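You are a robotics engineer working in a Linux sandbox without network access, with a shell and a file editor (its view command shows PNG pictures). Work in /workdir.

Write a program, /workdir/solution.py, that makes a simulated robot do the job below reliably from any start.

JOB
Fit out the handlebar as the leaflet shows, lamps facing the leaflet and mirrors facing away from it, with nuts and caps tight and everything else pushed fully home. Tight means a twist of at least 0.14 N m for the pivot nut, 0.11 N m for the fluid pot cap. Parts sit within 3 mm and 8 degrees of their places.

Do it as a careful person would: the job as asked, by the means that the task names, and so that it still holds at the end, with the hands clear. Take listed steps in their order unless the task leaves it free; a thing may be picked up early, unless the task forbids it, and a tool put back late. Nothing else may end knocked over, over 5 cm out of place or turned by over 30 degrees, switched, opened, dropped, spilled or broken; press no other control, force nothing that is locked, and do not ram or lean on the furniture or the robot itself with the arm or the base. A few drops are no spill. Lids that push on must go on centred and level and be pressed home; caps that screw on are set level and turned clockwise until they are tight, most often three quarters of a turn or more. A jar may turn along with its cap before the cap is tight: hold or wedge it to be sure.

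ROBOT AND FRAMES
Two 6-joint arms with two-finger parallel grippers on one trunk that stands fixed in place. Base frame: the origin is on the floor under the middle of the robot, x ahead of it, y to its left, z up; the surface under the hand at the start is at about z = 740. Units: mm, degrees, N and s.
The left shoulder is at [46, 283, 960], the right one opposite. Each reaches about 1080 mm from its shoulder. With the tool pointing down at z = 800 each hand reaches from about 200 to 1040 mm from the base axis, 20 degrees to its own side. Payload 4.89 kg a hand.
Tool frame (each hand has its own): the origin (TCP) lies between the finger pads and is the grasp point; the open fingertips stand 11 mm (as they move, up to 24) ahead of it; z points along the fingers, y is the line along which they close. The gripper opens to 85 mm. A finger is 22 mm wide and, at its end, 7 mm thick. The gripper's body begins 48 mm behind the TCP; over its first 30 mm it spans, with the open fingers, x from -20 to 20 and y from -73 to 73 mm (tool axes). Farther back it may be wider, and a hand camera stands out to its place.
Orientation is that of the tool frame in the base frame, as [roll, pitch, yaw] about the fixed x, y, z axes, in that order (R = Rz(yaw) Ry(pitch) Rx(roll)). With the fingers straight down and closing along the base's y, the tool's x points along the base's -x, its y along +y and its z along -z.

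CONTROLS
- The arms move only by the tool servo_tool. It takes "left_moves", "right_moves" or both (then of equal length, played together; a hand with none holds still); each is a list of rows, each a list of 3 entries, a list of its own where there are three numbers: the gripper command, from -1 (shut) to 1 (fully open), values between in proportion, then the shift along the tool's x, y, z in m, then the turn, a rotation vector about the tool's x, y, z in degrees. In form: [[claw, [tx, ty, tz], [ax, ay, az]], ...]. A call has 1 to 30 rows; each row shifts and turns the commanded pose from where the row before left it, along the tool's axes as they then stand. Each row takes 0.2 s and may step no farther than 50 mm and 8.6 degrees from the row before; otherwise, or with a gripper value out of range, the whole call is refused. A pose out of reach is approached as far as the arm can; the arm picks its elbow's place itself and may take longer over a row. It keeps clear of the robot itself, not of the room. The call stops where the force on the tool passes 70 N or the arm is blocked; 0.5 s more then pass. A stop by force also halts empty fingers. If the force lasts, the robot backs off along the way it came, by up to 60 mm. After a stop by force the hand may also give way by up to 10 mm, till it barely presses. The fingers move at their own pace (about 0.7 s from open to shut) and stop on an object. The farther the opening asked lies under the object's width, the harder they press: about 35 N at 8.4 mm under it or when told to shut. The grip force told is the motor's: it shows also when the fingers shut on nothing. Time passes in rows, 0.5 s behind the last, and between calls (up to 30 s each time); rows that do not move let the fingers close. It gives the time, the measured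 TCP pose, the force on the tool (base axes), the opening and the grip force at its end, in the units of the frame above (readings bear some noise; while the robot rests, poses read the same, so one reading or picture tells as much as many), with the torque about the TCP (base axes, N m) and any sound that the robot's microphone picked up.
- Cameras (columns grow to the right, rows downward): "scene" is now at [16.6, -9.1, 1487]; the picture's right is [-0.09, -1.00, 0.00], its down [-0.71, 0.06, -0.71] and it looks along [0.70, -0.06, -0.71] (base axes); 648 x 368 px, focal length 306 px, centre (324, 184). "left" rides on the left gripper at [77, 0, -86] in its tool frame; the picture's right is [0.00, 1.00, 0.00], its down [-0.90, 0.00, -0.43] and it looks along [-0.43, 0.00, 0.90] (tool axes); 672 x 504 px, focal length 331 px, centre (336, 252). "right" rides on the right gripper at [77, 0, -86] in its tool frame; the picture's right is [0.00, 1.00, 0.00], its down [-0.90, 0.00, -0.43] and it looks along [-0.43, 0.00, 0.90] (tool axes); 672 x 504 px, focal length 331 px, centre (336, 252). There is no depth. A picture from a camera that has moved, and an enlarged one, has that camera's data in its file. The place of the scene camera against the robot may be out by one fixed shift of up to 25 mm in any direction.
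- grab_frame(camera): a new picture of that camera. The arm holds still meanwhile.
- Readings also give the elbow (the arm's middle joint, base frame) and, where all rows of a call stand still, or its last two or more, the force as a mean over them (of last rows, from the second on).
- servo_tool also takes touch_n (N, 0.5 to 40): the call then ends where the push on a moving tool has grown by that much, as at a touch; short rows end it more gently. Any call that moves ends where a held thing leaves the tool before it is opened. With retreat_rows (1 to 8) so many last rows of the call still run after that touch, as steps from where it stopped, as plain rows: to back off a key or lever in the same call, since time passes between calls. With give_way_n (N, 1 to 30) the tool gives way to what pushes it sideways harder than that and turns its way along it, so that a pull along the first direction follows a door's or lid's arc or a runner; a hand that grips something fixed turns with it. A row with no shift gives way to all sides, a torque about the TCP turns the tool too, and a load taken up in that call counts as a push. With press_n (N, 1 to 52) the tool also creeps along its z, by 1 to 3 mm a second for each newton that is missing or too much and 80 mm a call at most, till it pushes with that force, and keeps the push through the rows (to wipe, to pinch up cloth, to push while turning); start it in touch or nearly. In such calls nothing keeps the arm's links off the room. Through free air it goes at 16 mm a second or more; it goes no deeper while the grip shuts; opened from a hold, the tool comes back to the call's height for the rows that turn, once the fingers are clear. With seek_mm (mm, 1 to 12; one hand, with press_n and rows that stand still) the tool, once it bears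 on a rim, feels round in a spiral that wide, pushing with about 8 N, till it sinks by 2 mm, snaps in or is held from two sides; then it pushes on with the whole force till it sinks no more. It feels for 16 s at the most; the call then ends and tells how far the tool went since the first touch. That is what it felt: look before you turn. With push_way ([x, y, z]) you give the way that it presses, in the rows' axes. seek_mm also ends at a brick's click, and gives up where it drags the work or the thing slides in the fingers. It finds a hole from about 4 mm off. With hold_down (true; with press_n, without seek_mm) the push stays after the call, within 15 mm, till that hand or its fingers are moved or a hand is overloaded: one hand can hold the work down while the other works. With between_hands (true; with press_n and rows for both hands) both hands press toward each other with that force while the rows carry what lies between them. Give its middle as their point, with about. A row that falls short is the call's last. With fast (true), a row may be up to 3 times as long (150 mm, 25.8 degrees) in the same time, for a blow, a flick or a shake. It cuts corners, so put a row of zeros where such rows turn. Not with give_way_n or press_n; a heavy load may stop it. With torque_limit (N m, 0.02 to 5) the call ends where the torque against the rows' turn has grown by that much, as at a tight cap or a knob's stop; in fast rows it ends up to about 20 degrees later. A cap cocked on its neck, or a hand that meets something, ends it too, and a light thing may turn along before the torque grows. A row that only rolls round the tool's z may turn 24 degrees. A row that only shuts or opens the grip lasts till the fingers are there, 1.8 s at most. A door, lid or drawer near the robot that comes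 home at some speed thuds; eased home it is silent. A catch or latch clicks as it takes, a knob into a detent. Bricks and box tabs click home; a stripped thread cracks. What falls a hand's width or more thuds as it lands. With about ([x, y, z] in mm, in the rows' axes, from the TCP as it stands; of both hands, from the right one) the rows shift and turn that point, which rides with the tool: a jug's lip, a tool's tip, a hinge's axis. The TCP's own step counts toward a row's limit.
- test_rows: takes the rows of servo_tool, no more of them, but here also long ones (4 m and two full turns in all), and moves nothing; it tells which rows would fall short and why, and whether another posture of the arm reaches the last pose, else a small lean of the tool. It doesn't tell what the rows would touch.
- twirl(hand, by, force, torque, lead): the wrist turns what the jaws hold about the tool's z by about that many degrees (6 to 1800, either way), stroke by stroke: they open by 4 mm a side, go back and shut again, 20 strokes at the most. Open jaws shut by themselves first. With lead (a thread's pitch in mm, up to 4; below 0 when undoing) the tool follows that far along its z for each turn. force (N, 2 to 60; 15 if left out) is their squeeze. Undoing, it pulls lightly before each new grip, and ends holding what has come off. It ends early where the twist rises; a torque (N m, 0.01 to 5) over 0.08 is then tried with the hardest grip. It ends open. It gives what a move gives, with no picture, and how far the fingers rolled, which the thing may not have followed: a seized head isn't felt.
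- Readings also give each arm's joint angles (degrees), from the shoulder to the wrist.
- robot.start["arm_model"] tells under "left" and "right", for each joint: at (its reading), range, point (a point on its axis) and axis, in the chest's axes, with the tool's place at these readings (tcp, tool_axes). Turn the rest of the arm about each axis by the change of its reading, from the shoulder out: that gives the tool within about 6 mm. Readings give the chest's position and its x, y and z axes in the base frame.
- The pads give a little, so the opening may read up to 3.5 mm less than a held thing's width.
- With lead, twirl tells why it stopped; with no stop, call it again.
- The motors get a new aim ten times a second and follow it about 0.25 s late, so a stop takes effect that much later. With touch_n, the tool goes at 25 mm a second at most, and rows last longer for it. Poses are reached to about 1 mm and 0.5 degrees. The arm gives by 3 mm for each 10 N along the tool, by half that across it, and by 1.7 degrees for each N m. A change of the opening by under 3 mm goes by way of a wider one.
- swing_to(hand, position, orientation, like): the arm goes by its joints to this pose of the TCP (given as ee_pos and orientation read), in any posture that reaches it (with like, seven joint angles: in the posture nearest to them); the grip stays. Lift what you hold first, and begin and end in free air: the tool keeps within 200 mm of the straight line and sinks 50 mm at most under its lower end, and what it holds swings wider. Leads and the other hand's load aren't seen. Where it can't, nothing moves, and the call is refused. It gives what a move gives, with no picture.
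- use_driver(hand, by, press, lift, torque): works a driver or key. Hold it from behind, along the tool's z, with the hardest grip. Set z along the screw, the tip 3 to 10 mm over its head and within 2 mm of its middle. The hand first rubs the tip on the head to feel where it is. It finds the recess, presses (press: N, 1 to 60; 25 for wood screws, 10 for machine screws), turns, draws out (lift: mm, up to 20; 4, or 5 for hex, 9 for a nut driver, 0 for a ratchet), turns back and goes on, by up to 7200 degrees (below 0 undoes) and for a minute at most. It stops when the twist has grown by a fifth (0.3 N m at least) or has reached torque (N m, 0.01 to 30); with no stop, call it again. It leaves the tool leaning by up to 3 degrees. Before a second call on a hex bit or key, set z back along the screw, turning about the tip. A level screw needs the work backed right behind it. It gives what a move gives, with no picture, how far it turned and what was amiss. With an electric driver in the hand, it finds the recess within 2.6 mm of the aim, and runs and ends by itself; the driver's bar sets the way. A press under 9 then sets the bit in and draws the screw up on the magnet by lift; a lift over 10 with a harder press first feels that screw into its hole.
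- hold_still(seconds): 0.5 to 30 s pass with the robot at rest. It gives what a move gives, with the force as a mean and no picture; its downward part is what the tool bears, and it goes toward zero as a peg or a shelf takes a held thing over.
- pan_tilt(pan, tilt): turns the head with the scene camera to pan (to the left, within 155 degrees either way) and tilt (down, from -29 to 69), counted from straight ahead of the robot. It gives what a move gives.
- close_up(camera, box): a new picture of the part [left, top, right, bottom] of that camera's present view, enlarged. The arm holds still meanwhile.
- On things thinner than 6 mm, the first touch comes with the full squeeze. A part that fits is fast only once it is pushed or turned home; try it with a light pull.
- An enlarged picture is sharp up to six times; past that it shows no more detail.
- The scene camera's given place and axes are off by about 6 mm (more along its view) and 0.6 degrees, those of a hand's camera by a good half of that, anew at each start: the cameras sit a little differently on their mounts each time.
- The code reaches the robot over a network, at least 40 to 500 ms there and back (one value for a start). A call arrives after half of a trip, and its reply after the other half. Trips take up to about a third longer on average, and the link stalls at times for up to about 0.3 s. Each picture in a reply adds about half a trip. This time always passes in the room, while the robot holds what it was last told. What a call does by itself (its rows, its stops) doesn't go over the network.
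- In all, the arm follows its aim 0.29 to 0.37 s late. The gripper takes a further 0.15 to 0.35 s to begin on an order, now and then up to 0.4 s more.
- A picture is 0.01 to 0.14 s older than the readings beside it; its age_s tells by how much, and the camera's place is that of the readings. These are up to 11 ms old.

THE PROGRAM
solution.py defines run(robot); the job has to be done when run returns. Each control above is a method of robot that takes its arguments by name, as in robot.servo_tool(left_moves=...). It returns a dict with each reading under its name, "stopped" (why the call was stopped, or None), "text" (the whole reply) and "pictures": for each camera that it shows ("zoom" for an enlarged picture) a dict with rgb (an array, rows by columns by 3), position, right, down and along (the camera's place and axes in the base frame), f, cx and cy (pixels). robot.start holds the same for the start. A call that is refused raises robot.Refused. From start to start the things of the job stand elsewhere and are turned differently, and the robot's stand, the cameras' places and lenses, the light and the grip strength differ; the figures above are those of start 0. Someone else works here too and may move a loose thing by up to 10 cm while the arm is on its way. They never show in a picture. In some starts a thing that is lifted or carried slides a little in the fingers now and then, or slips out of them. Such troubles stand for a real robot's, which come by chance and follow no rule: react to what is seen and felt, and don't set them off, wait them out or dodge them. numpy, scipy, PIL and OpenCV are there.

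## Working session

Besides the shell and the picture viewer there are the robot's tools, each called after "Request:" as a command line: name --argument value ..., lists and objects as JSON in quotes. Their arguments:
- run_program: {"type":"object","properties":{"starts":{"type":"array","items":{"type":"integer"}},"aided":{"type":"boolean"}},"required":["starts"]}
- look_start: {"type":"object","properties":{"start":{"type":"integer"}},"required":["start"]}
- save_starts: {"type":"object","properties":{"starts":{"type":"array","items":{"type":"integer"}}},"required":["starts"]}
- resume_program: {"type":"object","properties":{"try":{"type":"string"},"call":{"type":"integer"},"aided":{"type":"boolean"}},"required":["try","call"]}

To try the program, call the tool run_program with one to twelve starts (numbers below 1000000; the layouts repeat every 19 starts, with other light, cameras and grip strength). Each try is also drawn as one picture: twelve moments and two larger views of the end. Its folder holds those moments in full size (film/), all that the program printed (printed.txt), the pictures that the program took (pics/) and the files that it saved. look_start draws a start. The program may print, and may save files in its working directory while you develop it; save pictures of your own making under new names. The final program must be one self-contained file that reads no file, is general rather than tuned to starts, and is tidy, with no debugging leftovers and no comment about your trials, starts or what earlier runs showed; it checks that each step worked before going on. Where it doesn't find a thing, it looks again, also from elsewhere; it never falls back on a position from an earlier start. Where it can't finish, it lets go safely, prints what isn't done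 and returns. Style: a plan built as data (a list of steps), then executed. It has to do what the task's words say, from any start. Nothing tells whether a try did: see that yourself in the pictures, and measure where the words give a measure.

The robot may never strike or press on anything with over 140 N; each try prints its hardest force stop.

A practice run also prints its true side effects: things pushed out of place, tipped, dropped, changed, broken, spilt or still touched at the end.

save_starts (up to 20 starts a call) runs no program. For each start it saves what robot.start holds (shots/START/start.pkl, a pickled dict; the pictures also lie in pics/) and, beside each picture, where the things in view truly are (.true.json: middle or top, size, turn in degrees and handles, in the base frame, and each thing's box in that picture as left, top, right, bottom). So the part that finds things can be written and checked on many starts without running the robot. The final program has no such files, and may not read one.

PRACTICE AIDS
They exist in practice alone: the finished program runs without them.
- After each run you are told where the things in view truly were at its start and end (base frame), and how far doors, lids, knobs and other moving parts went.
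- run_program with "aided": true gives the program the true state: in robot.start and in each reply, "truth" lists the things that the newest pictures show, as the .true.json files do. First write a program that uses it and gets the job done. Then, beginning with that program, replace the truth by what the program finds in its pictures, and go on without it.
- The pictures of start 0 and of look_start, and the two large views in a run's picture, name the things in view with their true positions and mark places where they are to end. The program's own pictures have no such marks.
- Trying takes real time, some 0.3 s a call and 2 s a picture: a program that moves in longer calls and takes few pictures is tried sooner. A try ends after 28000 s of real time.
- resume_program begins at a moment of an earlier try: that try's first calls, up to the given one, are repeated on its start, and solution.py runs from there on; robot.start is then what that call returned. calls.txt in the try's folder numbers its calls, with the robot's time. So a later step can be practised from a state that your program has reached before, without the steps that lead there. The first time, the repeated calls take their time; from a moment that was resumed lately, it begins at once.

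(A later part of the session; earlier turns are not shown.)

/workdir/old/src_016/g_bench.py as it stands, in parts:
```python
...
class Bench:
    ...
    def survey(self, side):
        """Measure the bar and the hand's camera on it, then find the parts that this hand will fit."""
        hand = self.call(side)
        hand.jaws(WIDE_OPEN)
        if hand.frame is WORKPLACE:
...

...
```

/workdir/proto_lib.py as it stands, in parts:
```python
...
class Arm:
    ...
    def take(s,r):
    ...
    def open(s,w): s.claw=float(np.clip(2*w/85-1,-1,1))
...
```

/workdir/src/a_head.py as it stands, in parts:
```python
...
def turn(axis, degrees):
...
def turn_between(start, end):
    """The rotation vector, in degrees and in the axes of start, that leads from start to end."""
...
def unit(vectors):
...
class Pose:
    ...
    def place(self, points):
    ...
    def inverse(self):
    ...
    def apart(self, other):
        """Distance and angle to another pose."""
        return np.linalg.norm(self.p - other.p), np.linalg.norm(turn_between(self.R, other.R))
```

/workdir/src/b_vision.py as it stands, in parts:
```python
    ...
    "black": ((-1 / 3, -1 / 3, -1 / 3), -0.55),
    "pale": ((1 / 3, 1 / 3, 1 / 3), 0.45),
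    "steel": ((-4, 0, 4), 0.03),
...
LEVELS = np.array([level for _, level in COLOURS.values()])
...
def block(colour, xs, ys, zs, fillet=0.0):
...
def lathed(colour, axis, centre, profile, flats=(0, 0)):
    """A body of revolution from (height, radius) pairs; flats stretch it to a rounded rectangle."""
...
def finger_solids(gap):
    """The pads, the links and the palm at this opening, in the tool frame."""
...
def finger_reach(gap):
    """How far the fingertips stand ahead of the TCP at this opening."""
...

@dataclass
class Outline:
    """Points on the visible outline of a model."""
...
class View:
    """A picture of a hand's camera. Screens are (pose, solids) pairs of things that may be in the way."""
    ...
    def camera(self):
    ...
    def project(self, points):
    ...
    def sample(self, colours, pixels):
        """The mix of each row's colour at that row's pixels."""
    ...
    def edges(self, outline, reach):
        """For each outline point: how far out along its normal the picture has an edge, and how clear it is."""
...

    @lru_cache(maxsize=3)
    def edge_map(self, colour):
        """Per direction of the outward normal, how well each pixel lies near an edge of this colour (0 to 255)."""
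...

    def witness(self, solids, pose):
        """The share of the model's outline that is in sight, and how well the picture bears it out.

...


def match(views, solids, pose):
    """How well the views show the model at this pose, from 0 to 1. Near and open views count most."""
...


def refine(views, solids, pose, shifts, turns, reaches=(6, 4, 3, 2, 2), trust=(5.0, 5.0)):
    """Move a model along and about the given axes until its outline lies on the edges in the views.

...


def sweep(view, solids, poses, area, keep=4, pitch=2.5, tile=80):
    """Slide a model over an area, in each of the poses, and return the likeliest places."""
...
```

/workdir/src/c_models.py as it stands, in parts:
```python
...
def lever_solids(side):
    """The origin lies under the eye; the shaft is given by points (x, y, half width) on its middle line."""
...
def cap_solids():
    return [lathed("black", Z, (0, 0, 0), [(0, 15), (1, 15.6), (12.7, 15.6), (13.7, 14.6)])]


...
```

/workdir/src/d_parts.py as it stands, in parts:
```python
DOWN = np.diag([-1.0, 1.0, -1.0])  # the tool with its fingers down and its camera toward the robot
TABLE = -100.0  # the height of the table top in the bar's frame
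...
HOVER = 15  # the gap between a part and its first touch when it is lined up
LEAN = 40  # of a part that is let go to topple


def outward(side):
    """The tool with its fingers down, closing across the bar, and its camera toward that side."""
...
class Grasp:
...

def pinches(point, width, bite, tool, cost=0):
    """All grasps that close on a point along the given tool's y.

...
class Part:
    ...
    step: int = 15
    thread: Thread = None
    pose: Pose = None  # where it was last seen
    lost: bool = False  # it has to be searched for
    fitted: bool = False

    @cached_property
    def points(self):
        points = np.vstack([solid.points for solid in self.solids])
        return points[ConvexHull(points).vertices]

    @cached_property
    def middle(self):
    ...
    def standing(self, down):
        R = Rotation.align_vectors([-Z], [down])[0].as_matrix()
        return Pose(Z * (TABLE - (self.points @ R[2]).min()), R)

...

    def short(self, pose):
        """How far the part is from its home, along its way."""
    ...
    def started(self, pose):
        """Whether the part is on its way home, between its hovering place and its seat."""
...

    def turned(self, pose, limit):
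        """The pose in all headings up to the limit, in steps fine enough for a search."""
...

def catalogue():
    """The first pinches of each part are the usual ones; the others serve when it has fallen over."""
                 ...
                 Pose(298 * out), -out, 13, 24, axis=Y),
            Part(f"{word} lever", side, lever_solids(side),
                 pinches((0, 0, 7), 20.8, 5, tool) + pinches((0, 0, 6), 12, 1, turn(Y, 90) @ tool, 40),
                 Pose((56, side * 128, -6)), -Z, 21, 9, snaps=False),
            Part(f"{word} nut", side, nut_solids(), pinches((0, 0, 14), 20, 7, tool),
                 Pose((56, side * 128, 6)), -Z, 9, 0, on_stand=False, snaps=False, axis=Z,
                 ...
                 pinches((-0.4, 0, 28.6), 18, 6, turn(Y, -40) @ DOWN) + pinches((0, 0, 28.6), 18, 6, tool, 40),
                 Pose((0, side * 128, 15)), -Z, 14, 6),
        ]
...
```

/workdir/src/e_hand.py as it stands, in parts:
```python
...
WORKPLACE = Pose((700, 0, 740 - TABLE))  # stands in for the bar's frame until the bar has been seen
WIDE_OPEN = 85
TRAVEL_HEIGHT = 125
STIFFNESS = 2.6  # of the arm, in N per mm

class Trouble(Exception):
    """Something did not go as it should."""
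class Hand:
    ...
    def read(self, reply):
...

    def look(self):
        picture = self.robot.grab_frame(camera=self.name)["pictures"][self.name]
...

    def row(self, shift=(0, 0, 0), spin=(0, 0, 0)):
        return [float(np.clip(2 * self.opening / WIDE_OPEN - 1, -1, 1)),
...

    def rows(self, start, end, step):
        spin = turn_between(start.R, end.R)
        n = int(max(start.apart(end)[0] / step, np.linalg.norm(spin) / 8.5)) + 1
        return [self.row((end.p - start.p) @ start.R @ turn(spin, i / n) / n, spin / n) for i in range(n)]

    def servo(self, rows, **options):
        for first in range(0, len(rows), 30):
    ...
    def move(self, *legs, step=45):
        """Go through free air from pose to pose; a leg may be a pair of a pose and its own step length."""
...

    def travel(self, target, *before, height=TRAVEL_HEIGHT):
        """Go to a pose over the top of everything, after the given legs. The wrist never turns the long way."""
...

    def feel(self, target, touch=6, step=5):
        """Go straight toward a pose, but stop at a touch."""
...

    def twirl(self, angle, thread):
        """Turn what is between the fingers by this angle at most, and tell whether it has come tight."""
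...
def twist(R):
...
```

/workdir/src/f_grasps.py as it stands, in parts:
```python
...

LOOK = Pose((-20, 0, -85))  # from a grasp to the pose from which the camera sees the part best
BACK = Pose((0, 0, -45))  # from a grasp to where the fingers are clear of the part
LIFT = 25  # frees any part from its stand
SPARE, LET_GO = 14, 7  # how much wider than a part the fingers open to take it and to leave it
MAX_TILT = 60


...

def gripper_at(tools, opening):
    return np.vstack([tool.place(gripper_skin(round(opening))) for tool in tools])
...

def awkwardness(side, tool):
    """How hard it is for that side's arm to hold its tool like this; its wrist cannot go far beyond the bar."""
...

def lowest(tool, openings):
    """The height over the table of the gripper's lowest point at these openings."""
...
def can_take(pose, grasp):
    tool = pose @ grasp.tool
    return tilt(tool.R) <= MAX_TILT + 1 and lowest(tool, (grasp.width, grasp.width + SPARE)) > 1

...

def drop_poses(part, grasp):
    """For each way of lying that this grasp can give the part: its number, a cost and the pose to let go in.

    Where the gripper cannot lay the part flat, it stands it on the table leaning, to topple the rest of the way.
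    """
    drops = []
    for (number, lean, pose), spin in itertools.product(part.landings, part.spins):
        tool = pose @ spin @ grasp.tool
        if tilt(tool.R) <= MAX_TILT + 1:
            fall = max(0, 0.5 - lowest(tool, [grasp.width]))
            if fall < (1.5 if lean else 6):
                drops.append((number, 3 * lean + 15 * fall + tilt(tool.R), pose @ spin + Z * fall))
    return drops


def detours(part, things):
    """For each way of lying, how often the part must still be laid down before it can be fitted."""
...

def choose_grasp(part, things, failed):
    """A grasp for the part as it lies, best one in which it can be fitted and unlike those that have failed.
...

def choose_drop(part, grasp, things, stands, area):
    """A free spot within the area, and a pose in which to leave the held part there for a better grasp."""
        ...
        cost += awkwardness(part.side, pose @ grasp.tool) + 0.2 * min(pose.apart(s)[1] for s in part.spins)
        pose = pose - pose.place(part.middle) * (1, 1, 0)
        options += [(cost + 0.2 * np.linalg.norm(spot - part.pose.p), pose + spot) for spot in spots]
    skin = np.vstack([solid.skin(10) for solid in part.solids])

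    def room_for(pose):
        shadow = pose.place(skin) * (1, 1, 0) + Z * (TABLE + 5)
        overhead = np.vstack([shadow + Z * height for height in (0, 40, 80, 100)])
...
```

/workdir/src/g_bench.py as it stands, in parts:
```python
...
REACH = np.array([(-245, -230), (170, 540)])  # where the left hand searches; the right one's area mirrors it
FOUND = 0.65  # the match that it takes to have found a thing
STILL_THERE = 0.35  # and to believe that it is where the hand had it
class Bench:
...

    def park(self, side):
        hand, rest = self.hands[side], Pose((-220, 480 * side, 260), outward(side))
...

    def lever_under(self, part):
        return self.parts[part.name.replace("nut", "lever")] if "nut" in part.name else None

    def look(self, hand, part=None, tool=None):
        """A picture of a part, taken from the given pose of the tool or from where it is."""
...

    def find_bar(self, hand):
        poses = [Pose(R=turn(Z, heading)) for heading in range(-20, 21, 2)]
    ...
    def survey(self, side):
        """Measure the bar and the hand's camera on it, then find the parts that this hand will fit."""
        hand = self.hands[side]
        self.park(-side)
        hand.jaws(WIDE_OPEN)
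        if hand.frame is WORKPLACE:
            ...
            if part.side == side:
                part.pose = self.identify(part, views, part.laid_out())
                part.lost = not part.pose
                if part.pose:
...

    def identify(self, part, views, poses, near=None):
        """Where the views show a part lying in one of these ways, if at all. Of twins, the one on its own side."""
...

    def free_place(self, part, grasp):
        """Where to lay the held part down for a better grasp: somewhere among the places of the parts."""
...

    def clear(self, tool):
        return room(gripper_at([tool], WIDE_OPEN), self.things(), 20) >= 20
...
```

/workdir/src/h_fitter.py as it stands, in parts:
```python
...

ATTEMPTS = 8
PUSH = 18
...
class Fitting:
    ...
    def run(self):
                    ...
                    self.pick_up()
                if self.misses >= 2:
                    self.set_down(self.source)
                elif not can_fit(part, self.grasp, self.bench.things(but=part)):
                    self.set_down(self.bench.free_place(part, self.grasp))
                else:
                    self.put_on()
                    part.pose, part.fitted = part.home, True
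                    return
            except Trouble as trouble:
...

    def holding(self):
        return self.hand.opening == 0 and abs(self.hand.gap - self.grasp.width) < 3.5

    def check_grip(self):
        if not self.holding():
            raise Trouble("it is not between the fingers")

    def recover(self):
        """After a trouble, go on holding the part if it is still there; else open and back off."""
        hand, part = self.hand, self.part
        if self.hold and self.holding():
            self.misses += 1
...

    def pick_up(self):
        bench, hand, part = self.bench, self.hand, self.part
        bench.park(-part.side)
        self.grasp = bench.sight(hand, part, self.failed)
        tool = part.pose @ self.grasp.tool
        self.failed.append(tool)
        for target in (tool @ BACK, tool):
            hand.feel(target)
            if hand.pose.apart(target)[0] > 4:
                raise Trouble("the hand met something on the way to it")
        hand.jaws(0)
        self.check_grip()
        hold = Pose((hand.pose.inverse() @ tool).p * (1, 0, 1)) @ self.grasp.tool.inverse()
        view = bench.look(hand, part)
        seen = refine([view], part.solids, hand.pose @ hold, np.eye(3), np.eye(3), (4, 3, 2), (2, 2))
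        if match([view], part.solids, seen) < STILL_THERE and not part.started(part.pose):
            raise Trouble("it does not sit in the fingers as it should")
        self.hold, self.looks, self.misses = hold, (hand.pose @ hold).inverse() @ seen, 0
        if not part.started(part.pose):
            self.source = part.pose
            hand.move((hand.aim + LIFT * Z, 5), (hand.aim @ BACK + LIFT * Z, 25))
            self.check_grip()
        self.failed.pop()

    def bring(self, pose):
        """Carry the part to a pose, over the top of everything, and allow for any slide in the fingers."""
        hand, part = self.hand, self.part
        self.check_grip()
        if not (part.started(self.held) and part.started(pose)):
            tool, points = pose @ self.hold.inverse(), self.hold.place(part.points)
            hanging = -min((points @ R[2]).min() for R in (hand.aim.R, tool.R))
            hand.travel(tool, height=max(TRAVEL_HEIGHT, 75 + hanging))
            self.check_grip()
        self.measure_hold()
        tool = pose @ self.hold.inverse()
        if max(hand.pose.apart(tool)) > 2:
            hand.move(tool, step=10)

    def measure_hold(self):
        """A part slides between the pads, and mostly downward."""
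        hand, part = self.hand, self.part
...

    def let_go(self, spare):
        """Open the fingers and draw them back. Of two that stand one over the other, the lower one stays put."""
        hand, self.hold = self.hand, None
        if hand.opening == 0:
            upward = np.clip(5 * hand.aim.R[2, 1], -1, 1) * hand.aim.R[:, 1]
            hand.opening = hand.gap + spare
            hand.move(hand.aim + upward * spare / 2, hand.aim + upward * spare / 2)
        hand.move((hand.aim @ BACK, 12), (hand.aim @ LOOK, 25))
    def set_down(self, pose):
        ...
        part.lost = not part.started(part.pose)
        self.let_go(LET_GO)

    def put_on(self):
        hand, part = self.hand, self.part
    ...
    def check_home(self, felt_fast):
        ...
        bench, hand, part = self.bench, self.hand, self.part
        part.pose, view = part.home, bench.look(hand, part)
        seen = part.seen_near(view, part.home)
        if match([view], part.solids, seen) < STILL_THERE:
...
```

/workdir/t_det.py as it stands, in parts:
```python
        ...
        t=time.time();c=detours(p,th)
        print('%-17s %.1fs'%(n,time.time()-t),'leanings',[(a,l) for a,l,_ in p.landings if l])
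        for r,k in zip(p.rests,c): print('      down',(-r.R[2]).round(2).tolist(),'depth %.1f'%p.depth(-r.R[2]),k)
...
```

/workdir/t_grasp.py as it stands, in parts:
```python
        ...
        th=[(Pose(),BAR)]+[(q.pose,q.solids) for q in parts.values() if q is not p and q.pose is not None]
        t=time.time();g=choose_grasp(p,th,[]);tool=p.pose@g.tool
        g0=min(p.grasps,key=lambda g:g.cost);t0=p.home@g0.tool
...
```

```bash
cd /workdir; ls runs/011_start10/pics | head -30 | tr '\n' ' '; cat runs/011_start10/pics/006_zoom.json; echo; cat runs/011_start10/pics/005_*.json; echo; head -12 runs/011_start10/calls.txt | cut -c1-200; grep -n "close_up" -B3 -A6 runs/011_start10/solution.py | tail -40; python3 -c "
import cv2;print(cv2.imread('runs/011_start10/pics/006_zoom.png').shape)"
```

```text
000_left.json 000_left.png 000_right.json 000_right.png 000_scene.json 000_scene.png 005_scene.json 005_scene.png 006_zoom.json 006_zoom.png 009_right.json 009_right.png 012_right.json 012_right.png 014_right.json 014_right.png 017_right.json 017_right.png 019_right.json 019_right.png 022_right.json 022_right.png 024_right.json 024_right.png 029_left.json 029_left.png 032_left.json 032_left.png 034_left.json 034_left.png {"position": [17.0, -5.4, 1487.4], "right": [-0.0527, -0.9986, 0.0], "down": [-0.7052, 0.0372, -0.708], "along": [0.707, -0.0373, -0.7062], "f": 530.7, "cx": 324.0, "cy": 166.0, "age_s": 0.027}
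{"position": [17.0, -5.4, 1487.4], "right": [-0.0527, -0.9986, 0.0], "down": [-0.7052, 0.0372, -0.708], "along": [0.707, -0.0373, -0.7062], "f": 236.5, "cx": 324.0, "cy": 184.0, "age_s": 0.043}
1 1.4 s servo_tool
2 4.2 s servo_tool
3 5.5 s pan_tilt
4 5.7 s grab_frame
5 6.1 s close_up
6 7.4 s hold_still
7 9.7 s servo_tool
8 9.9 s grab_frame
9 12.5 s servo_tool
10 12.8 s grab_frame
11 14.9 s servo_tool
12 15.2 s grab_frame
54-    c=robot.start.get('pictures',{}).get('scene') or SC[0]
55-    q=(np.array(X)-c['position'])@np.array([c['right'],c['down'],c['along']]).T
56-    u=q[0]/q[2]*c['f']+324;v=q[1]/q[2]*c['f']+184;h=max(31,rad*c['f']/q[2]);w=h*648/368
57:    robot.close_up(camera='scene',box=[int(u-w),int(v-h),int(u+w),int(v+h)])
58-SC=[{"position": [16.6, -9.1, 1487.0], "right": [-0.0884, -0.9961, 0.0], "down": [-0.7057, 0.0626, -0.7058], "along": [0.703, -0.0624, -0.7084], "f": 306.2}]
59-CAM_P=np.array([77.,0,-86])
60-CAM_R=np.array([[0,1,0],[-0.9029,0,-0.43],[-0.43,0,0.9029]]).T
61-def unit(v):
62-    v=np.asarray(v,float); return v/np.linalg.norm(v)
63-def cam_pose(eye,target,down):
--
77-    L.go([500,430,1100],DOWN);A.go([500,-510,1100],DOWN)
78-    robot.pan_tilt(pan=-3,tilt=45)
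79-    LOG.append(dict(hand='scene',name='scene',pic=robot.grab_frame(camera='scene')['pictures']['scene']));pickle.dump(LOG[-1],open('log_001.pkl','wb'))
80:    LOG.append(dict(hand='scene',name='scenez',pic=robot.close_up(camera='scene',box=[180,110,468,274])['pictures']['zoom']));pickle.dump(LOG[-1],open('log_002.pkl','wb'))
81-    for a,sg in ((A,-1),(L,1)):
82-        a.take(robot.hold_still(seconds=0.5));y=-40
83-        for i,v in enumerate([((620,y+sg*360,750),330,80,0),((600,y+sg*110,750),330,80,0),((770,y+sg*30,810),290,42,0),((780,y+sg*40,810),280,65,-sg*75),((770,y+sg*30,810),260,68,0),((760,y+sg*50,810),270,62,sg*70),((846,y+sg*380,800),330,50,0)]):
84-            p,R=view(*v);a.go(p,R,still=1,tag=str(i));a.shot('v%d'%i)
85-        a.go([500,y+sg*470,1100],DOWN)
86-    print('real',time.time()-t0)
(368, 648, 3)
```

```bash
cd /workdir; cp -r src old/src_022; python3 - <<'E'
def edit(path, pairs):
    s=open(path).read()
    for p in pairs:
        if len(p)==2:
            assert s.count(p[0])==1,(path,p[0],s.count(p[0])); s=s.replace(p[0],p[1])
        else:
            i=s.index(p[0]); j=s.index(p[1],i) if p[1] else len(s); s=s[:i]+p[2]+s[j:]
    open(path,'w').write(s)

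edit('src/a_head.py',[('''        return np.linalg.norm(self.p - other.p), np.linalg.norm(turn_between(self.R, other.R))
''','''        return np.linalg.norm(self.p - other.p), np.linalg.norm(turn_between(self.R, other.R))

    def toward(self, other, step):
        """The poses on the straight way to another, this one included, at most a step and 8.5 degrees apart."""
        distance, angle = self.apart(other)
        return [Pose(self.p + share * (other.p - self.p), self.R @ turn(turn_between(self.R, other.R), share))
                for share in np.linspace(0, 1, int(max(distance / step, angle / 8.5)) + 2)]
''')])

edit('src/b_vision.py',[
('''    "pale": ((1 / 3''','''    "hollow": ((-1 / 3, -1 / 3, -1 / 3), -0.2),
    "pale": ((1 / 3'''),
('    def witness(self','def match(views','''    def borne(self, outline):
        """How well the picture bears out each point of an outline, from 0 to 1."""
        offset, clear = self.edges(outline, 3)
        inside = self.project(outline.points)[:, None] - np.array([[1.5], [3.0]]) * outline.normals[:, None]
        tinted = self.sample(outline.colours, inside).max(axis=1) > LEVELS[outline.colours]
        return clear * tinted * np.exp(-(offset / 2) ** 4)

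    def witness(self, solids, pose):
        """The share of the model's outline that is in sight, and how well the picture bears it out.

        Each of the model's colours has to agree, and a glimpse of the model does not count in full.
        """
        outline = self.outline(solids, pose)
        if len(outline.points) < 8:
            return 0.0, 0.0
        borne = self.borne(outline)
        worst = ((np.bincount(outline.colours, borne) + 5 * borne.mean()) / (np.bincount(outline.colours) + 5)).min()
        seen = len(borne) / len(self.outline(solids, pose, screened=False).points)
        return seen, min(1, seen / 0.4) * (2 * borne.mean() + worst) / 3


'''),
('def refine(views','''def evidence(views, solids, pose):
    """How much of what the views show the model explains at this pose, less what it claims in vain."""
    total = 0
    for view in views:
        own = refine([view], solids, pose, view.camera.R.T[:2], [], (3, 2), (1, 1))
        total += (view.borne(view.outline(solids, own)) - 0.5).sum()
    return total


def refine(views'''),
])

edit('src/c_models.py',[
('''[(0, 15), (1, 15.6), (12.7, 15.6), (13.7, 14.6)])]''','''[(0, 15), (1, 15.6), (12.7, 15.6), (13.7, 14.6)]),
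            lathed("hollow", Z, (0, 0, 0), [(-0.2, 10.4), (0, 10.4)])]''')])

edit('src/d_parts.py',[
('LEAN = 40  # of a part that is let go to topple\n',''),
('def pinches(','@dataclass\nclass Thread','''def pinches(point, width, bite, tool, cost=0, firm=False):
    """All grasps that close on a point along the given tool's y.

    The fingertips go a bite beyond the point. Unless the grasp has to be firm, they may also go less far,
    or take it with a corner only.
    """
    grasps, holds = [], [(0, bite, 0)] + ([] if firm else [(0, bite - 4, 32), (9.5, 1, 80), (-9.5, 1, 80)])
    for pitch, flip, (aside, depth, extra) in itertools.product(range(-165, 181, 15), (0, 180), holds):
        R = tool @ turn(Y, pitch) @ turn(Z, flip)
        grasps.append(Grasp(Pose(point + R @ (aside, 0, depth - finger_reach(width)), R), width,
                            cost + abs(pitch) + flip / 6 + extra))
    return grasps


'''),
('    thread: Thread = None\n','    thread: Thread = None\n    handles: list = ()  # grasps in which the other hand can pass it over\n'),
('''    @cached_property
    def middle(self):''','''    @cached_property
    def skin(self):
        return np.vstack([solid.skin(10) for solid in self.solids])

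    @cached_property
    def middle(self):'''),
('''        return Pose(Z * (TABLE - (self.points @ R[2]).min()), R)''','''        return Pose(Z * (TABLE + self.depth(down)) - R @ self.middle, R)'''),
('    @cached_property\n    def landings','    def short(',''),
('    def turned(self','def catalogue','''    def fan(self, pose, limit):
        """The pose in all headings up to the limit, in steps fine enough for a search."""
        if len(self.spins) > 2 and abs(pose.R[2] @ self.axis) > 0.95:
            return [pose]
        step = min(np.degrees(5.5 / np.linalg.norm((self.points - self.middle) @ pose.R[:2].T, axis=1).max()), 15)
        return [Pose(R=turn(Z, step * n)) @ pose for n in range(-round(limit / step), round(limit / step) + 1)]

    def laid_out(self):
        return self.fan(Pose(Z * (TABLE + self.height) - self.middle * (1, 1, 0)), 15 if self.on_stand else 45)

    def all_fans(self):
        """Every way in which the part may lie, with its middle over the origin, in groups of like poses."""
        return [self.laid_out()] + [self.fan(Pose(R=turn(Z, heading)) @ rest, 45)
                                    for rest in self.rests for heading in range(0, 360, 90)]


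'''),
('''            Part(f"{word} lever"''','''            Part(f"{word} nut"''','''            Part(f"{word} lever", side, lever_solids(side), pinches((0, 0, 7), 20.8, 5, tool),
                 Pose((56, side * 128, -6)), -Z, 21, 9, snaps=False,
                 handles=[grasp for x, y in ((5.7, 80), (4.5, 110)) for roll, width in ((0, 11), (90, 12))
                          for grasp in pinches((x, side * y, 6), width, 3.5, turn(Y, roll) @ tool, firm=True)]),
'''),
('''                 Pose((0, side * 128, 15)), -Z, 14, 6),''','''                 Pose((0, side * 128, 15)), -Z, 14, 6, handles=pinches((2.5, 0, 95), 7.2, 3.5, DOWN, firm=True)),'''),
])

edit('src/e_hand.py',[
('TRAVEL_HEIGHT = 125\n','ZOOM_BOX = [202, 151, 470, 353]\n'),
('    def look(self):','    def row(self','''    def look(self, zoom=False):
        if zoom:
            picture = self.robot.close_up(camera=self.name, box=ZOOM_BOX)["pictures"]["zoom"]
        else:
            picture = self.robot.grab_frame(camera=self.name)["pictures"][self.name]
        return View(picture, self.pose, self.mount, self.gap)

'''),
('    def rows(self','    def servo(','''    def rows(self, start, end, step):
        poses = start.toward(end, step)
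        return [self.row((two.p - one.p) @ one.R, turn_between(one.R, two.R)) for one, two in zip(poses, poses[1:])]

'''),
('    def travel(self','    def feel(',''),
('    def twirl(self','''    def let_go(self, spare):
        """Open the fingers by so much, if they are shut, and draw them back."""
        if self.opening == 0:
            self.jaws(self.gap + spare)
        self.move((self.aim @ BACK, 12), (self.aim @ LOOK, 25))

    def twirl(self'''),
('WIDE_OPEN = 85\n','''LOOK = Pose((-20, 0, -85))  # from a grasp to the pose from which the camera sees the part best
BACK = Pose((0, 0, -45))  # from a grasp to where the fingers are clear of the part
WIDE_OPEN = 85
'''),
])

edit('src/f_grasps.py',[
('LOOK = Pose','LIFT = 25',''),
('MAX_TILT = 60\n','''MAX_TILT = 61
MEETING = np.array([-140, 0, 130])  # where one hand passes a part to the other
'''),
('@lru_cache\ndef gripper_skin','def gripper_at','''def gripper_solids(opening):
    """The fingers, then the palm, the camera and the wrist, in the tool frame."""
    palm, *fingers = finger_solids(min(opening, WIDE_OPEN))
    return fingers + [palm, block(None, (35, 102), (-24, 24), (-125, -72)),
                      lathed(None, Z, (0, 0, 0), [(-300, 55), (-150, 48)])]


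@lru_cache
def gripper_skin(opening):
    return np.vstack([solid.skin(pitch) for solid, pitch in zip(gripper_solids(opening), [4] * 2 + [7] * 6 + [12] * 3)])


'''),
('def awkwardness','def lowest','''def way_over(start, end, things, skin, least):
    """The corners of the lowest way on which these points, riding with the tool, keep clear of the things.

    The wrist never turns the long way round.
    """
    for height in range(least, 320, 20):
        up, over = (pose + Z * max(0, height - pose.p[2]) for pose in (start, end))
        corners = [up] + [Pose((up.p + over.p) / 2, DOWN)] * int(abs(twist(up.R) - twist(over.R)) > 150) + [over]
        swept = (pose.place(skin) for one, two in zip(corners, corners[1:]) for pose in one.toward(two, 25))
        if all(points[:, 2].min() > TABLE + 60 and room(points, things, 20) >= 20 for points in swept):
            break
    return corners


def awkwardness(side, tool, max_tilt=MAX_TILT):
    """How hard it is for that side's arm to hold its tool like this; its wrist cannot go far beyond the bar."""
    if tilt(tool.R) > max_tilt or abs(twist(tool.R)) > 135 or tool.place((0, 0, -330))[0] > 100:
        return np.inf
    return tilt(tool.R) + 0.1 * abs(twist(tool.R) - twist(outward(side)))


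'''),
('    return tilt(tool.R) <= MAX_TILT + 1 and lowest','    return tilt(tool.R) <= MAX_TILT and lowest'),
('def drop_poses','def detours','''def drop_poses(part, grasp):
    """For each way of lying that this grasp can give the part: its number, a cost and the pose to let go in."""
    drops = []
    for (number, rest), spin in itertools.product(enumerate(part.rests), part.spins):
        tool = rest @ spin @ grasp.tool
        if tilt(tool.R) <= MAX_TILT:
            fall = max(0, 0.5 - lowest(tool, [grasp.width, grasp.width + LET_GO]))
            if fall < 6:
                drops.append((number, 15 * fall + tilt(tool.R), rest @ spin + Z * fall))
    return drops


'''),
('def choose_grasp','def choose_drop','''def choose_meeting(part, handle, things):
    """For a part that the other hand holds by this handle: a pose in the air, and its own hand's grasp there."""
    options = []
    for grasp in part.grasps:
        own, other = -grasp.tool.R[:, 2], -handle.tool.R[:, 2]
        if own @ other < 0.6 and awkwardness(part.side, part.home @ grasp.tool) < np.inf:
            across = unit(own - other) * part.side
            level = Rotation.align_vectors([Y], [across])[0].as_matrix()
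            for roll in range(0, 360, 15):
                pose = Pose(MEETING, turn(Y, roll) @ level) @ Pose(-(grasp.tool.p + handle.tool.p) / 2)
                tools = {part.side: pose @ grasp.tool, -part.side: pose @ handle.tool}
                strain = sum(awkwardness(side, tool, 95) + 0.5 * abs(twist(tool.R)) for side, tool in tools.items())
                options.append((grasp.cost + strain / 2, pose, grasp))

    def room_for(pose, grasp):
        gaps = [room(gripper_at(approach(one.tool), one.width + SPARE), [(two.tool, gripper_solids(two.width))], 30)
                for one, two in ((grasp, handle), (handle, grasp))]
        return min(gaps) - 20 if can_fit(part, grasp, things) else 0

    return cheapest(options, room_for)


def choose_grasp(part, things, failed):
    """The side of the hand that is to take the part as it lies, and a grasp unlike those that have failed.

    Best is a grasp in which it can be fitted, next one in which it can be laid down better, and last a handle.
    Round parts are spun to suit.
    """
    def options(side, grasps, cost_of):
        for pose, grasp in itertools.product([part.pose @ spin for spin in part.spins], grasps):
            if can_take(pose, grasp):
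                tool = pose @ grasp.tool
                repeats = sum(distance < 8 and angle < 25 for distance, angle in map(tool.apart, failed))
                yield cost_of(grasp) + awkwardness(side, tool) + 25 * repeats ** 2, side, pose, grasp

    def room_for(_, pose, grasp):
        tool = pose @ grasp.tool
        path = approach(tool) + [tool + LIFT * Z, tool @ BACK + LIFT * Z]
        return min(room(gripper_at(path, grasp.width + SPARE), things),
                   3 * room(gripper_at(path[:3], grasp.width + SPARE), [(pose, part.solids)], 2))

    def room_if(test):
        test = lru_cache(None)(test)
        return lambda side, pose, grasp: room_for(side, pose, grasp) if test(grasp) else 0

    choice = cheapest(options(part.side, part.grasps, lambda grasp: grasp.cost),
                      room_if(lambda grasp: can_fit(part, grasp, things)))
    if not choice:
        counts = detours(part, things)
        onward = lru_cache(None)(lambda grasp: 0.2 * grasp.cost + min(
            [np.inf] + [300 * counts[number] + cost for number, cost, _ in drop_poses(part, grasp)]))
        choice = cheapest(options(part.side, part.grasps, onward), room_for) or cheapest(
            options(-part.side, part.handles, lambda grasp: 0),
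            room_if(lambda grasp: choose_meeting(part, grasp, things)))
    if not choice:
        raise Trouble("the fingers cannot get at it")
    side, part.pose, grasp = choice
    return side, grasp


'''),
('''        pose = pose - pose.place(part.middle) * (1, 1, 0)
''',''),
('''    skin = np.vstack([solid.skin(10) for solid in part.solids])
''',''),
('shadow = pose.place(skin)','shadow = pose.place(part.skin)'),
])

edit('src/g_bench.py',[
('    def park(self','    def lever_under','''    def travel(self, hand, target, part=None, hold=None):
        """Go to a pose over the top of things. A part is carried slowly and no higher than it has to be."""
        skin = gripper_skin(round(max(hand.opening, hand.gap)))
        if hold:
            corners = way_over(hand.aim, target, self.things(but=part), np.vstack([skin, hold.place(part.skin)]), -40)
        else:
            corners = way_over(hand.aim, target, self.things(), skin, TRAVEL_HEIGHT)
        above = target + Z * min(25, corners[-1].p[2] - target.p[2])
        hand.move(corners[0], *corners, corners[-1], above, (target, 15), step=25 if hold else 45)

    def park(self, side):
        hand, rest = self.hands[side], Pose((-220, 480 * side, 260), outward(side))
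        if hand.aim.apart(rest)[0] > 80:
            hand.opening = WIDE_OPEN
            self.travel(hand, rest)

    def call(self, side):
        """That side's hand, after the other one has made room for it."""
        self.park(-side)
        return self.hands[side]

'''),
('FOUND = 0.65','TRAVEL_HEIGHT = 125  # of an empty hand\nFOUND = 0.65'),
('    def look(self','    def find_bar','''    def look(self, hand, part=None, tool=None, zoom=False):
        """A picture of a part, taken from the given pose of the tool or from where it is."""
        if tool:
            self.travel(hand, tool)
        view = hand.look(zoom)
        view.screens = self.things(but=part) if part else []
        return view

    def tour(self, hand, part, tools):
        """Pictures of a part, one at a time, from those of these poses that the hand can get to."""
        hand.opening = WIDE_OPEN
        for tool in tools:
            if room(gripper_at([tool], WIDE_OPEN), self.things(), 20) >= 20:
                with suppress(Trouble):
                    yield self.look(hand, part, tool)

'''),
('''        hand = self.hands[side]
        self.park(-side)
        hand.jaws''','''        hand = self.call(side)
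        hand.jaws'''),
('''                part.pose = self.identify(part, views, part.laid_out())
''','''                part.pose = next(iter(self.sightings(part, views, part.laid_out())), None)
'''),
('    def identify(self','    def free_place','''    def sightings(self, part, views, poses, least=FOUND):
        """Where the views show a part lying in one of these ways, likeliest first. Twins go to their own side."""
        others, area = self.things(but=part), np.sort(REACH * (1, part.side), axis=0)
        for view in views:
            view.screens = others
        found = []
        for view in views:
            for pose in sweep(view, part.solids, poses, area, keep=3 + len(poses) // 30):
                pose = refine([view], part.solids, pose, [X, Y], [Z], (4, 3, 2))
                if (match([view], part.solids, pose) > least - 0.1 and room(pose.place([part.middle]), others) > 4
                        and all(max(pose.apart(other)) > 4 for _, other in found)):
                    pose = refine(views, part.solids, pose, [X, Y], [Z], (3, 2))
                    found.append((match(views, part.solids, pose), pose))
        found.sort(key=lambda each: -each[0] - 0.06 * np.tanh(part.side * each[1].p[1] / 80))
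        return [pose for score, pose in found if score > least]

    def search(self, part):
        """Look for a part where it was last, then from one place after another, and inspect whatever is like it."""
        hand, before = self.call(part.side), part.pose or Pose((-140, 110 * part.side, TABLE))
        last = np.append(before.place(part.middle)[:2], TABLE)
        spots = [np.array([x, y * part.side, TABLE]) for x in (-140, 70) for y in (-90, 130, 370)]
        spots = sorted(spots + [last], key=lambda spot: np.linalg.norm(spot - last))
        tools = [station(spot, 360, 80) for spot in spots]
        tools += [station(np.array([20, y * part.side, TABLE]), 400, 45) for y in (0, 300)]
        part.pose, seen = None, []
        for view in self.tour(hand, part, tools):
            for guess in self.sightings(part, [view], sum(part.all_fans(), []), FOUND - 0.15)[:4]:
                spot = guess.place(part.middle)
                if all(np.linalg.norm(spot - other) > 25 for other in seen):
                    seen.append(spot)
                    part.pose = self.inspect(hand, part, spot, before)
                    if part.pose:
                        part.lost = False
                        return
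        raise Trouble("it is not to be seen")

    def inspect(self, hand, part, spot, before):
        """Look at what lies at a spot from three sides. If it is the part, tell how it lies."""
        sides = [station(spot, 370, elevation, heading * part.side)
                 for elevation, heading in ((52, -70), (45, 0), (52, 70), (80, 0), (65, 40), (65, -40))]
        pairs = [(view, self.look(hand, part, zoom=True)) for view in itertools.islice(self.tour(hand, part, sides), 3)]
        return likeliest_pose(part, *zip(*pairs), spot, before) if pairs else None

'''),
('    def clear(self',None,'''    def sight(self, part, failed):
        """Go over a part and measure how it lies. Returns the hand and the grasp to take it with."""
        for _ in range(5):
            if part.lost:
                self.search(part)
            side, grasp = choose_grasp(part, self.things(but=part), failed)
            hand = self.call(side)
            hand.opening = grasp.width + SPARE
            view = self.look(hand, part, part.pose @ grasp.tool @ LOOK)
            if part.started(part.pose):
                return hand, grasp
            pose = refine([view], part.solids, part.pose, [X, Y], [Z])
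            part.lost = match([view], part.solids, pose) < FOUND - 0.1
            if not part.lost:
                distance, angle = pose.apart(part.pose)
                part.pose = pose
                if distance < 5 and angle < 8:
                    return hand, grasp
        raise Trouble("its place cannot be made out")


def likeliest_pose(part, views, close_ups, spot, before):
    """Try a part at a spot in all ways of lying, also on top of something low or leaning on it.

    In doubt it lies with the same side up as before.
    """
    solids, rough = part.solids, []
    for view, fan in itertools.product(views, part.all_fans()):
        for pose in sweep(view, solids, fan, spot[:2] + [[-30], [30]], keep=1):
            pose = refine([view], solids, pose, [X, Y], [Z], (4, 3, 2))
            if match([view], solids, pose) > FOUND - 0.2:
                ray = (view.camera.p - spot) / (view.camera.p - spot)[2]
                pose = max((pose + rise * ray for rise in (0, 6, 12, 20)), key=lambda p: match(views, solids, p))
                pose = refine(views, solids, pose, np.eye(3), [Z], (5, 3, 2))
                if all(max(pose.apart(other)) > 4 for other in rough):
                    rough.append(pose)
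    fine = []
    for pose in sorted(rough, key=lambda pose: -match(views, solids, pose))[:12]:
        level = refine(close_ups, solids, pose, np.eye(3), [Z], (8, 5, 3, 2))
        leaning = refine(close_ups, solids, level, np.eye(3), np.eye(3), (12, 8, 5, 3, 2), (5, 10))
        for each, doubt in ((level, 1), (leaning, 0.9)):
            same_side_up = 1.05 if each.R[2] @ before.R[2] > 0.9 else 1
            fine.append((evidence(close_ups, solids, each) * doubt * same_side_up, each))
    best = max(fine, key=lambda each: each[0])[1] if fine else None
    return best if best and match(views, solids, best) > FOUND - 0.05 else None
'''),
])

edit('src/h_fitter.py',[
('ATTEMPTS = 8','ATTEMPTS = 12'),
('''                if self.misses >= 2:''','''                    self.put_on()''','''                if self.misses >= 2:
                    self.set_down(self.source)
                elif self.hand.side != part.side:
                    self.hand_over()
                elif not can_fit(part, self.grasp, self.bench.things(but=part)):
                    self.set_down()
                else:
'''),
('    def pick_up(self','    def measure_hold','''    def pick_up(self):
        part = self.part
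        self.hand, self.grasp = hand, grasp = self.bench.sight(part, self.failed)
        self.failed.append(part.pose @ grasp.tool)
        self.hold = self.close_on(hand, grasp)
        if self.note_looks() < STILL_THERE and not part.started(part.pose):
            self.hold = None
            raise Trouble("it does not sit in the fingers as it should")
        if not part.started(part.pose):
            self.source = part.pose
            hand.move((hand.aim + LIFT * Z, 5), (hand.aim @ BACK + LIFT * Z, 25))
            self.check_grip()
        self.failed.pop()

    def close_on(self, hand, grasp):
        """Reach for the part and shut the fingers, which centre it. Returns the hold."""
        tool = self.part.pose @ grasp.tool
        for target in (tool @ BACK, tool):
            hand.feel(target)
            if hand.pose.apart(target)[0] > 4:
                raise Trouble("the hand met something on the way to it")
        hand.jaws(0)
        if not hand.holds(grasp):
            raise Trouble("it is not between the fingers")
        self.misses = 0
        return Pose((hand.pose.inverse() @ tool).p * (1, 0, 1)) @ grasp.tool.inverse()

    def note_looks(self):
        """See how the part looks in a new hold, and tell how well that matches."""
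        view, solids = self.bench.look(self.hand, self.part), self.part.solids
        seen = refine([view], solids, self.held, np.eye(3), np.eye(3), (4, 3, 2), (2, 2))
        self.looks = self.held.inverse() @ seen
        return match([view], solids, seen)

    def hand_over(self):
        """Pass the part to its own hand, in the air."""
        bench, part, giver, taker = self.bench, self.part, self.hand, self.bench.hands[self.part.side]
        pose, grasp = choose_meeting(part, self.grasp, bench.things(but=part))
        part.pose = None
        self.bring(pose)
        taker.opening = grasp.width + SPARE
        try:
            view = bench.look(taker, part, self.held @ grasp.tool @ LOOK)
            view.screens.append((giver.pose, gripper_solids(giver.gap)))
            part.pose = refine([view], part.solids, self.held, np.eye(3), np.eye(3), trust=(1, 2))
            hold = self.close_on(taker, grasp)
        except Trouble:
            taker.let_go(grasp.width + SPARE)
            bench.park(taker.side)
            raise
        self.hand, self.grasp, self.hold, self.source = taker, grasp, hold, None
        giver.let_go(SPARE)
        self.note_looks()
        bench.park(giver.side)

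    def bring(self, pose):
        """Carry the part to a pose, and allow for any slide in the fingers."""
        hand, part = self.hand, self.part
        self.check_grip()
        if not (part.started(self.held) and part.started(pose)):
            self.bench.travel(hand, pose @ self.hold.inverse(), part, self.hold)
            self.check_grip()
        self.measure_hold()
        tool = pose @ self.hold.inverse()
        if max(hand.pose.apart(tool)) > 2:
            hand.move(tool, step=10)

'''),
('    def holding(self','    def recover','''    def check_grip(self):
        if not self.hand.holds(self.grasp):
            raise Trouble("it is not between the fingers")

'''),
('if self.hold and self.holding():','if self.hold and hand.holds(self.grasp):'),
('    def let_go(self','    def put_on','''    def set_down(self, pose=None):
        """Lay the part down in this pose, or else at a free place and so that it is easier to take."""
        hand, part = self.hand, self.part
        if self.draw_off():
            part.pose = self.held
            pose = pose or self.bench.free_place(part, self.grasp)
            self.bring(pose + LIFT * Z)
            hand.feel(pose @ self.hold.inverse() - 1.5 * Z, touch=4, step=3)
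            if self.held.p[2] > pose.p[2] + 4:
                hand.press(8, -Z, seek_mm=4)
            hand.unload(-Z)
        part.pose, self.hold = self.held, None
        part.lost = not part.started(part.pose)
        hand.let_go(LET_GO)

'''),
('''        self.let_go(LET_GO)
        self.check_home''','''        part.pose, self.hold = part.home, None
        hand.let_go(LET_GO)
        self.check_home'''),
('''        part.pose, view = part.home, bench.look(hand, part)
''','''        view = bench.look(hand, part)
'''),
])
edit('src/e_hand.py',[('    def let_go(self','''    def holds(self, grasp):
        return self.opening == 0 and abs(self.gap - grasp.width) < 3.5

    def let_go(self''')])
E
./build.sh; sed -i 's/g=choose_grasp(p,th,\[\])/_,g=choose_grasp(p,th,[])/' t_grasp.py; sed -i "s/,'leanings',\[(a,l) for a,l,_ in p.landings if l\]//" t_det.py; timeout 500 python3 t_grasp.py 0; timeout 400 python3 t_det.py left key display headlamp
```

```text
1528 solution.py
start 0
right switch pod  cost   0 tilt  0 twist  -86 room 15.0 fit True home room 8.8 own 2.6 rests 7  0.2s
left switch pod   cost   0 tilt  0 twist   77 room 15.0 fit True home room 8.8 own 2.6 rests 8  0.1s
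left grip         cost   0 tilt  0 twist   90 room 11.5 fit True home room 8.1 own 2.8 rests 3  0.2s
right grip        cost   0 tilt  0 twist  -90 room 15.0 fit True home room 8.1 own 2.8 rests 3  0.2s
right weight      cost   0 tilt  0 twist  -90 room 15.0 fit True home room 4.5 own 3.3 rests 3  0.2s
left weight       cost   0 tilt  0 twist   90 room 15.0 fit True home room 4.5 own 3.3 rests 3  0.2s
left lever        cost   0 tilt  0 twist   90 room 2.1 fit True home room 2.5 own 3.3 rests 4  0.2s
right lever       cost   0 tilt  0 twist  -90 room 6.4 fit True home room 2.5 own 3.3 rests 4  0.1s
right nut         cost   0 tilt  0 twist  -90 room 15.0 fit True home room 7.6 own 3.2 rests 3  0.3s
left nut          cost   0 tilt  0 twist   90 room 15.0 fit True home room 7.6 own 3.2 rests 3  0.2s
key               cost   0 tilt  0 twist   90 room 15.0 fit True home room 9.5 own 3.2 rests 1  0.2s
left cap          cost   0 tilt  0 twist   90 room 15.0 fit True home room 5.4 own 3.0 rests 3  0.2s
right cap         cost   0 tilt  0 twist  -15 room 7.0 fit True home room 5.4 own 3.0 rests 3  0.3s
display           cost   0 tilt  0 twist  -90 room 11.5 fit True home room 14.0 own 3.6 rests 6  0.2s
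right indicator   cost   0 tilt  0 twist  -90 room 15.0 fit True home room 12.6 own 3.3 rests 5  0.1s
left indicator    cost   0 tilt  0 twist   90 room 15.0 fit True home room 12.6 own 3.3 rests 5  0.1s
headlamp          cost   0 tilt  0 twist   90 room 13.2 fit True home room 1.6 own 2.8 rests 6  0.1s
left mirror       cost   0 tilt 40 twist    0 room 11.2 fit True home room 3.0 own 3.3 rests 2  0.1s
right mirror      cost   0 tilt 40 twist    0 room 11.2 fit True home room 3.0 own 3.3 rests 2  0.1s
left switch pod   0.6s
      down [-0.0, -1.0, -0.0] depth 16.0 0
      down [0.0, 1.0, -0.0] depth 16.0 0
      down [-0.0, -0.0, -1.0] depth 22.5 0
      down [1.0, -0.0, -0.0] depth 22.8 1
      down [-1.0, -0.0, -0.0] depth 24.6 1
      down [0.35, -0.0, 0.94] depth 25.6 1
      down [-0.78, -0.0, 0.63] depth 26.3 2
      down [-0.82, -0.0, -0.57] depth 26.8 1
left grip         0.5s
      down [0.71, 0.03, -0.71] depth 17.5 0
      down [0.0, 1.0, -0.0] depth 42.4 0
      down [-0.0, -1.0, -0.0] depth 73.6 0
left weight       0.4s
      down [0.0, 1.0, -0.0] depth 11.8 0
      down [-0.5, -0.0, -0.87] depth 15.7 0
      down [-0.0, -1.0, -0.0] depth 21.0 0
left lever        0.1s
      down [-0.0, -0.0, -1.0] depth 6.0 0
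      down [0.0, -0.0, 1.0] depth 6.0 inf
      down [-1.0, 0.09, 0.0] depth 8.3 inf
      down [1.0, -0.06, -0.0] depth 10.2 inf
left nut          0.4s
      down [0.0, -0.0, 1.0] depth 9.2 2
      down [-0.71, 0.71, 0.0] depth 9.8 1
      down [-0.0, -0.0, -1.0] depth 11.1 0
key               0.1s
      down [1.0, -0.0, -0.0] depth 3.8 0
left cap          0.4s
      down [0.0, -0.0, 1.0] depth 6.9 2
      down [-0.0, -0.0, -1.0] depth 7.0 0
      down [0.71, 0.71, -0.0] depth 15.5 1
display           0.3s
      down [0.0, -0.0, 1.0] depth 10.4 1
      down [0.58, -0.0, -0.81] depth 20.5 0
      down [-0.58, -0.0, -0.81] depth 20.7 0
      down [-0.0, -0.0, -1.0] depth 21.8 0
      down [1.0, -0.0, -0.0] depth 24.2 0
      down [-1.0, -0.0, -0.0] depth 24.6 1
left indicator    0.2s
      down [-1.0, -0.0, -0.0] depth 10.8 2
      down [1.0, -0.0, -0.0] depth 12.2 0
      down [0.0, -0.0, 1.0] depth 14.9 1
      down [0.1, -1.0, -0.0] depth 15.1 0
      down [0.1, 1.0, -0.0] depth 15.1 0
headlamp          0.3s
      down [-1.0, -0.0, -0.0] depth 15.5 2
      down [-0.12, 0.96, -0.26] depth 22.2 0
      down [-0.12, -0.96, -0.26] depth 22.2 0
      down [1.0, -0.0, -0.0] depth 23.8 0
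      down [-0.12, 0.26, 0.96] depth 25.3 1
      down [-0.12, -0.26, 0.96] depth 25.3 1
left mirror       0.1s
      down [-1.0, -0.0, 0.05] depth 8.6 inf
      down [1.0, -0.0, -0.0] depth 8.6 0
```

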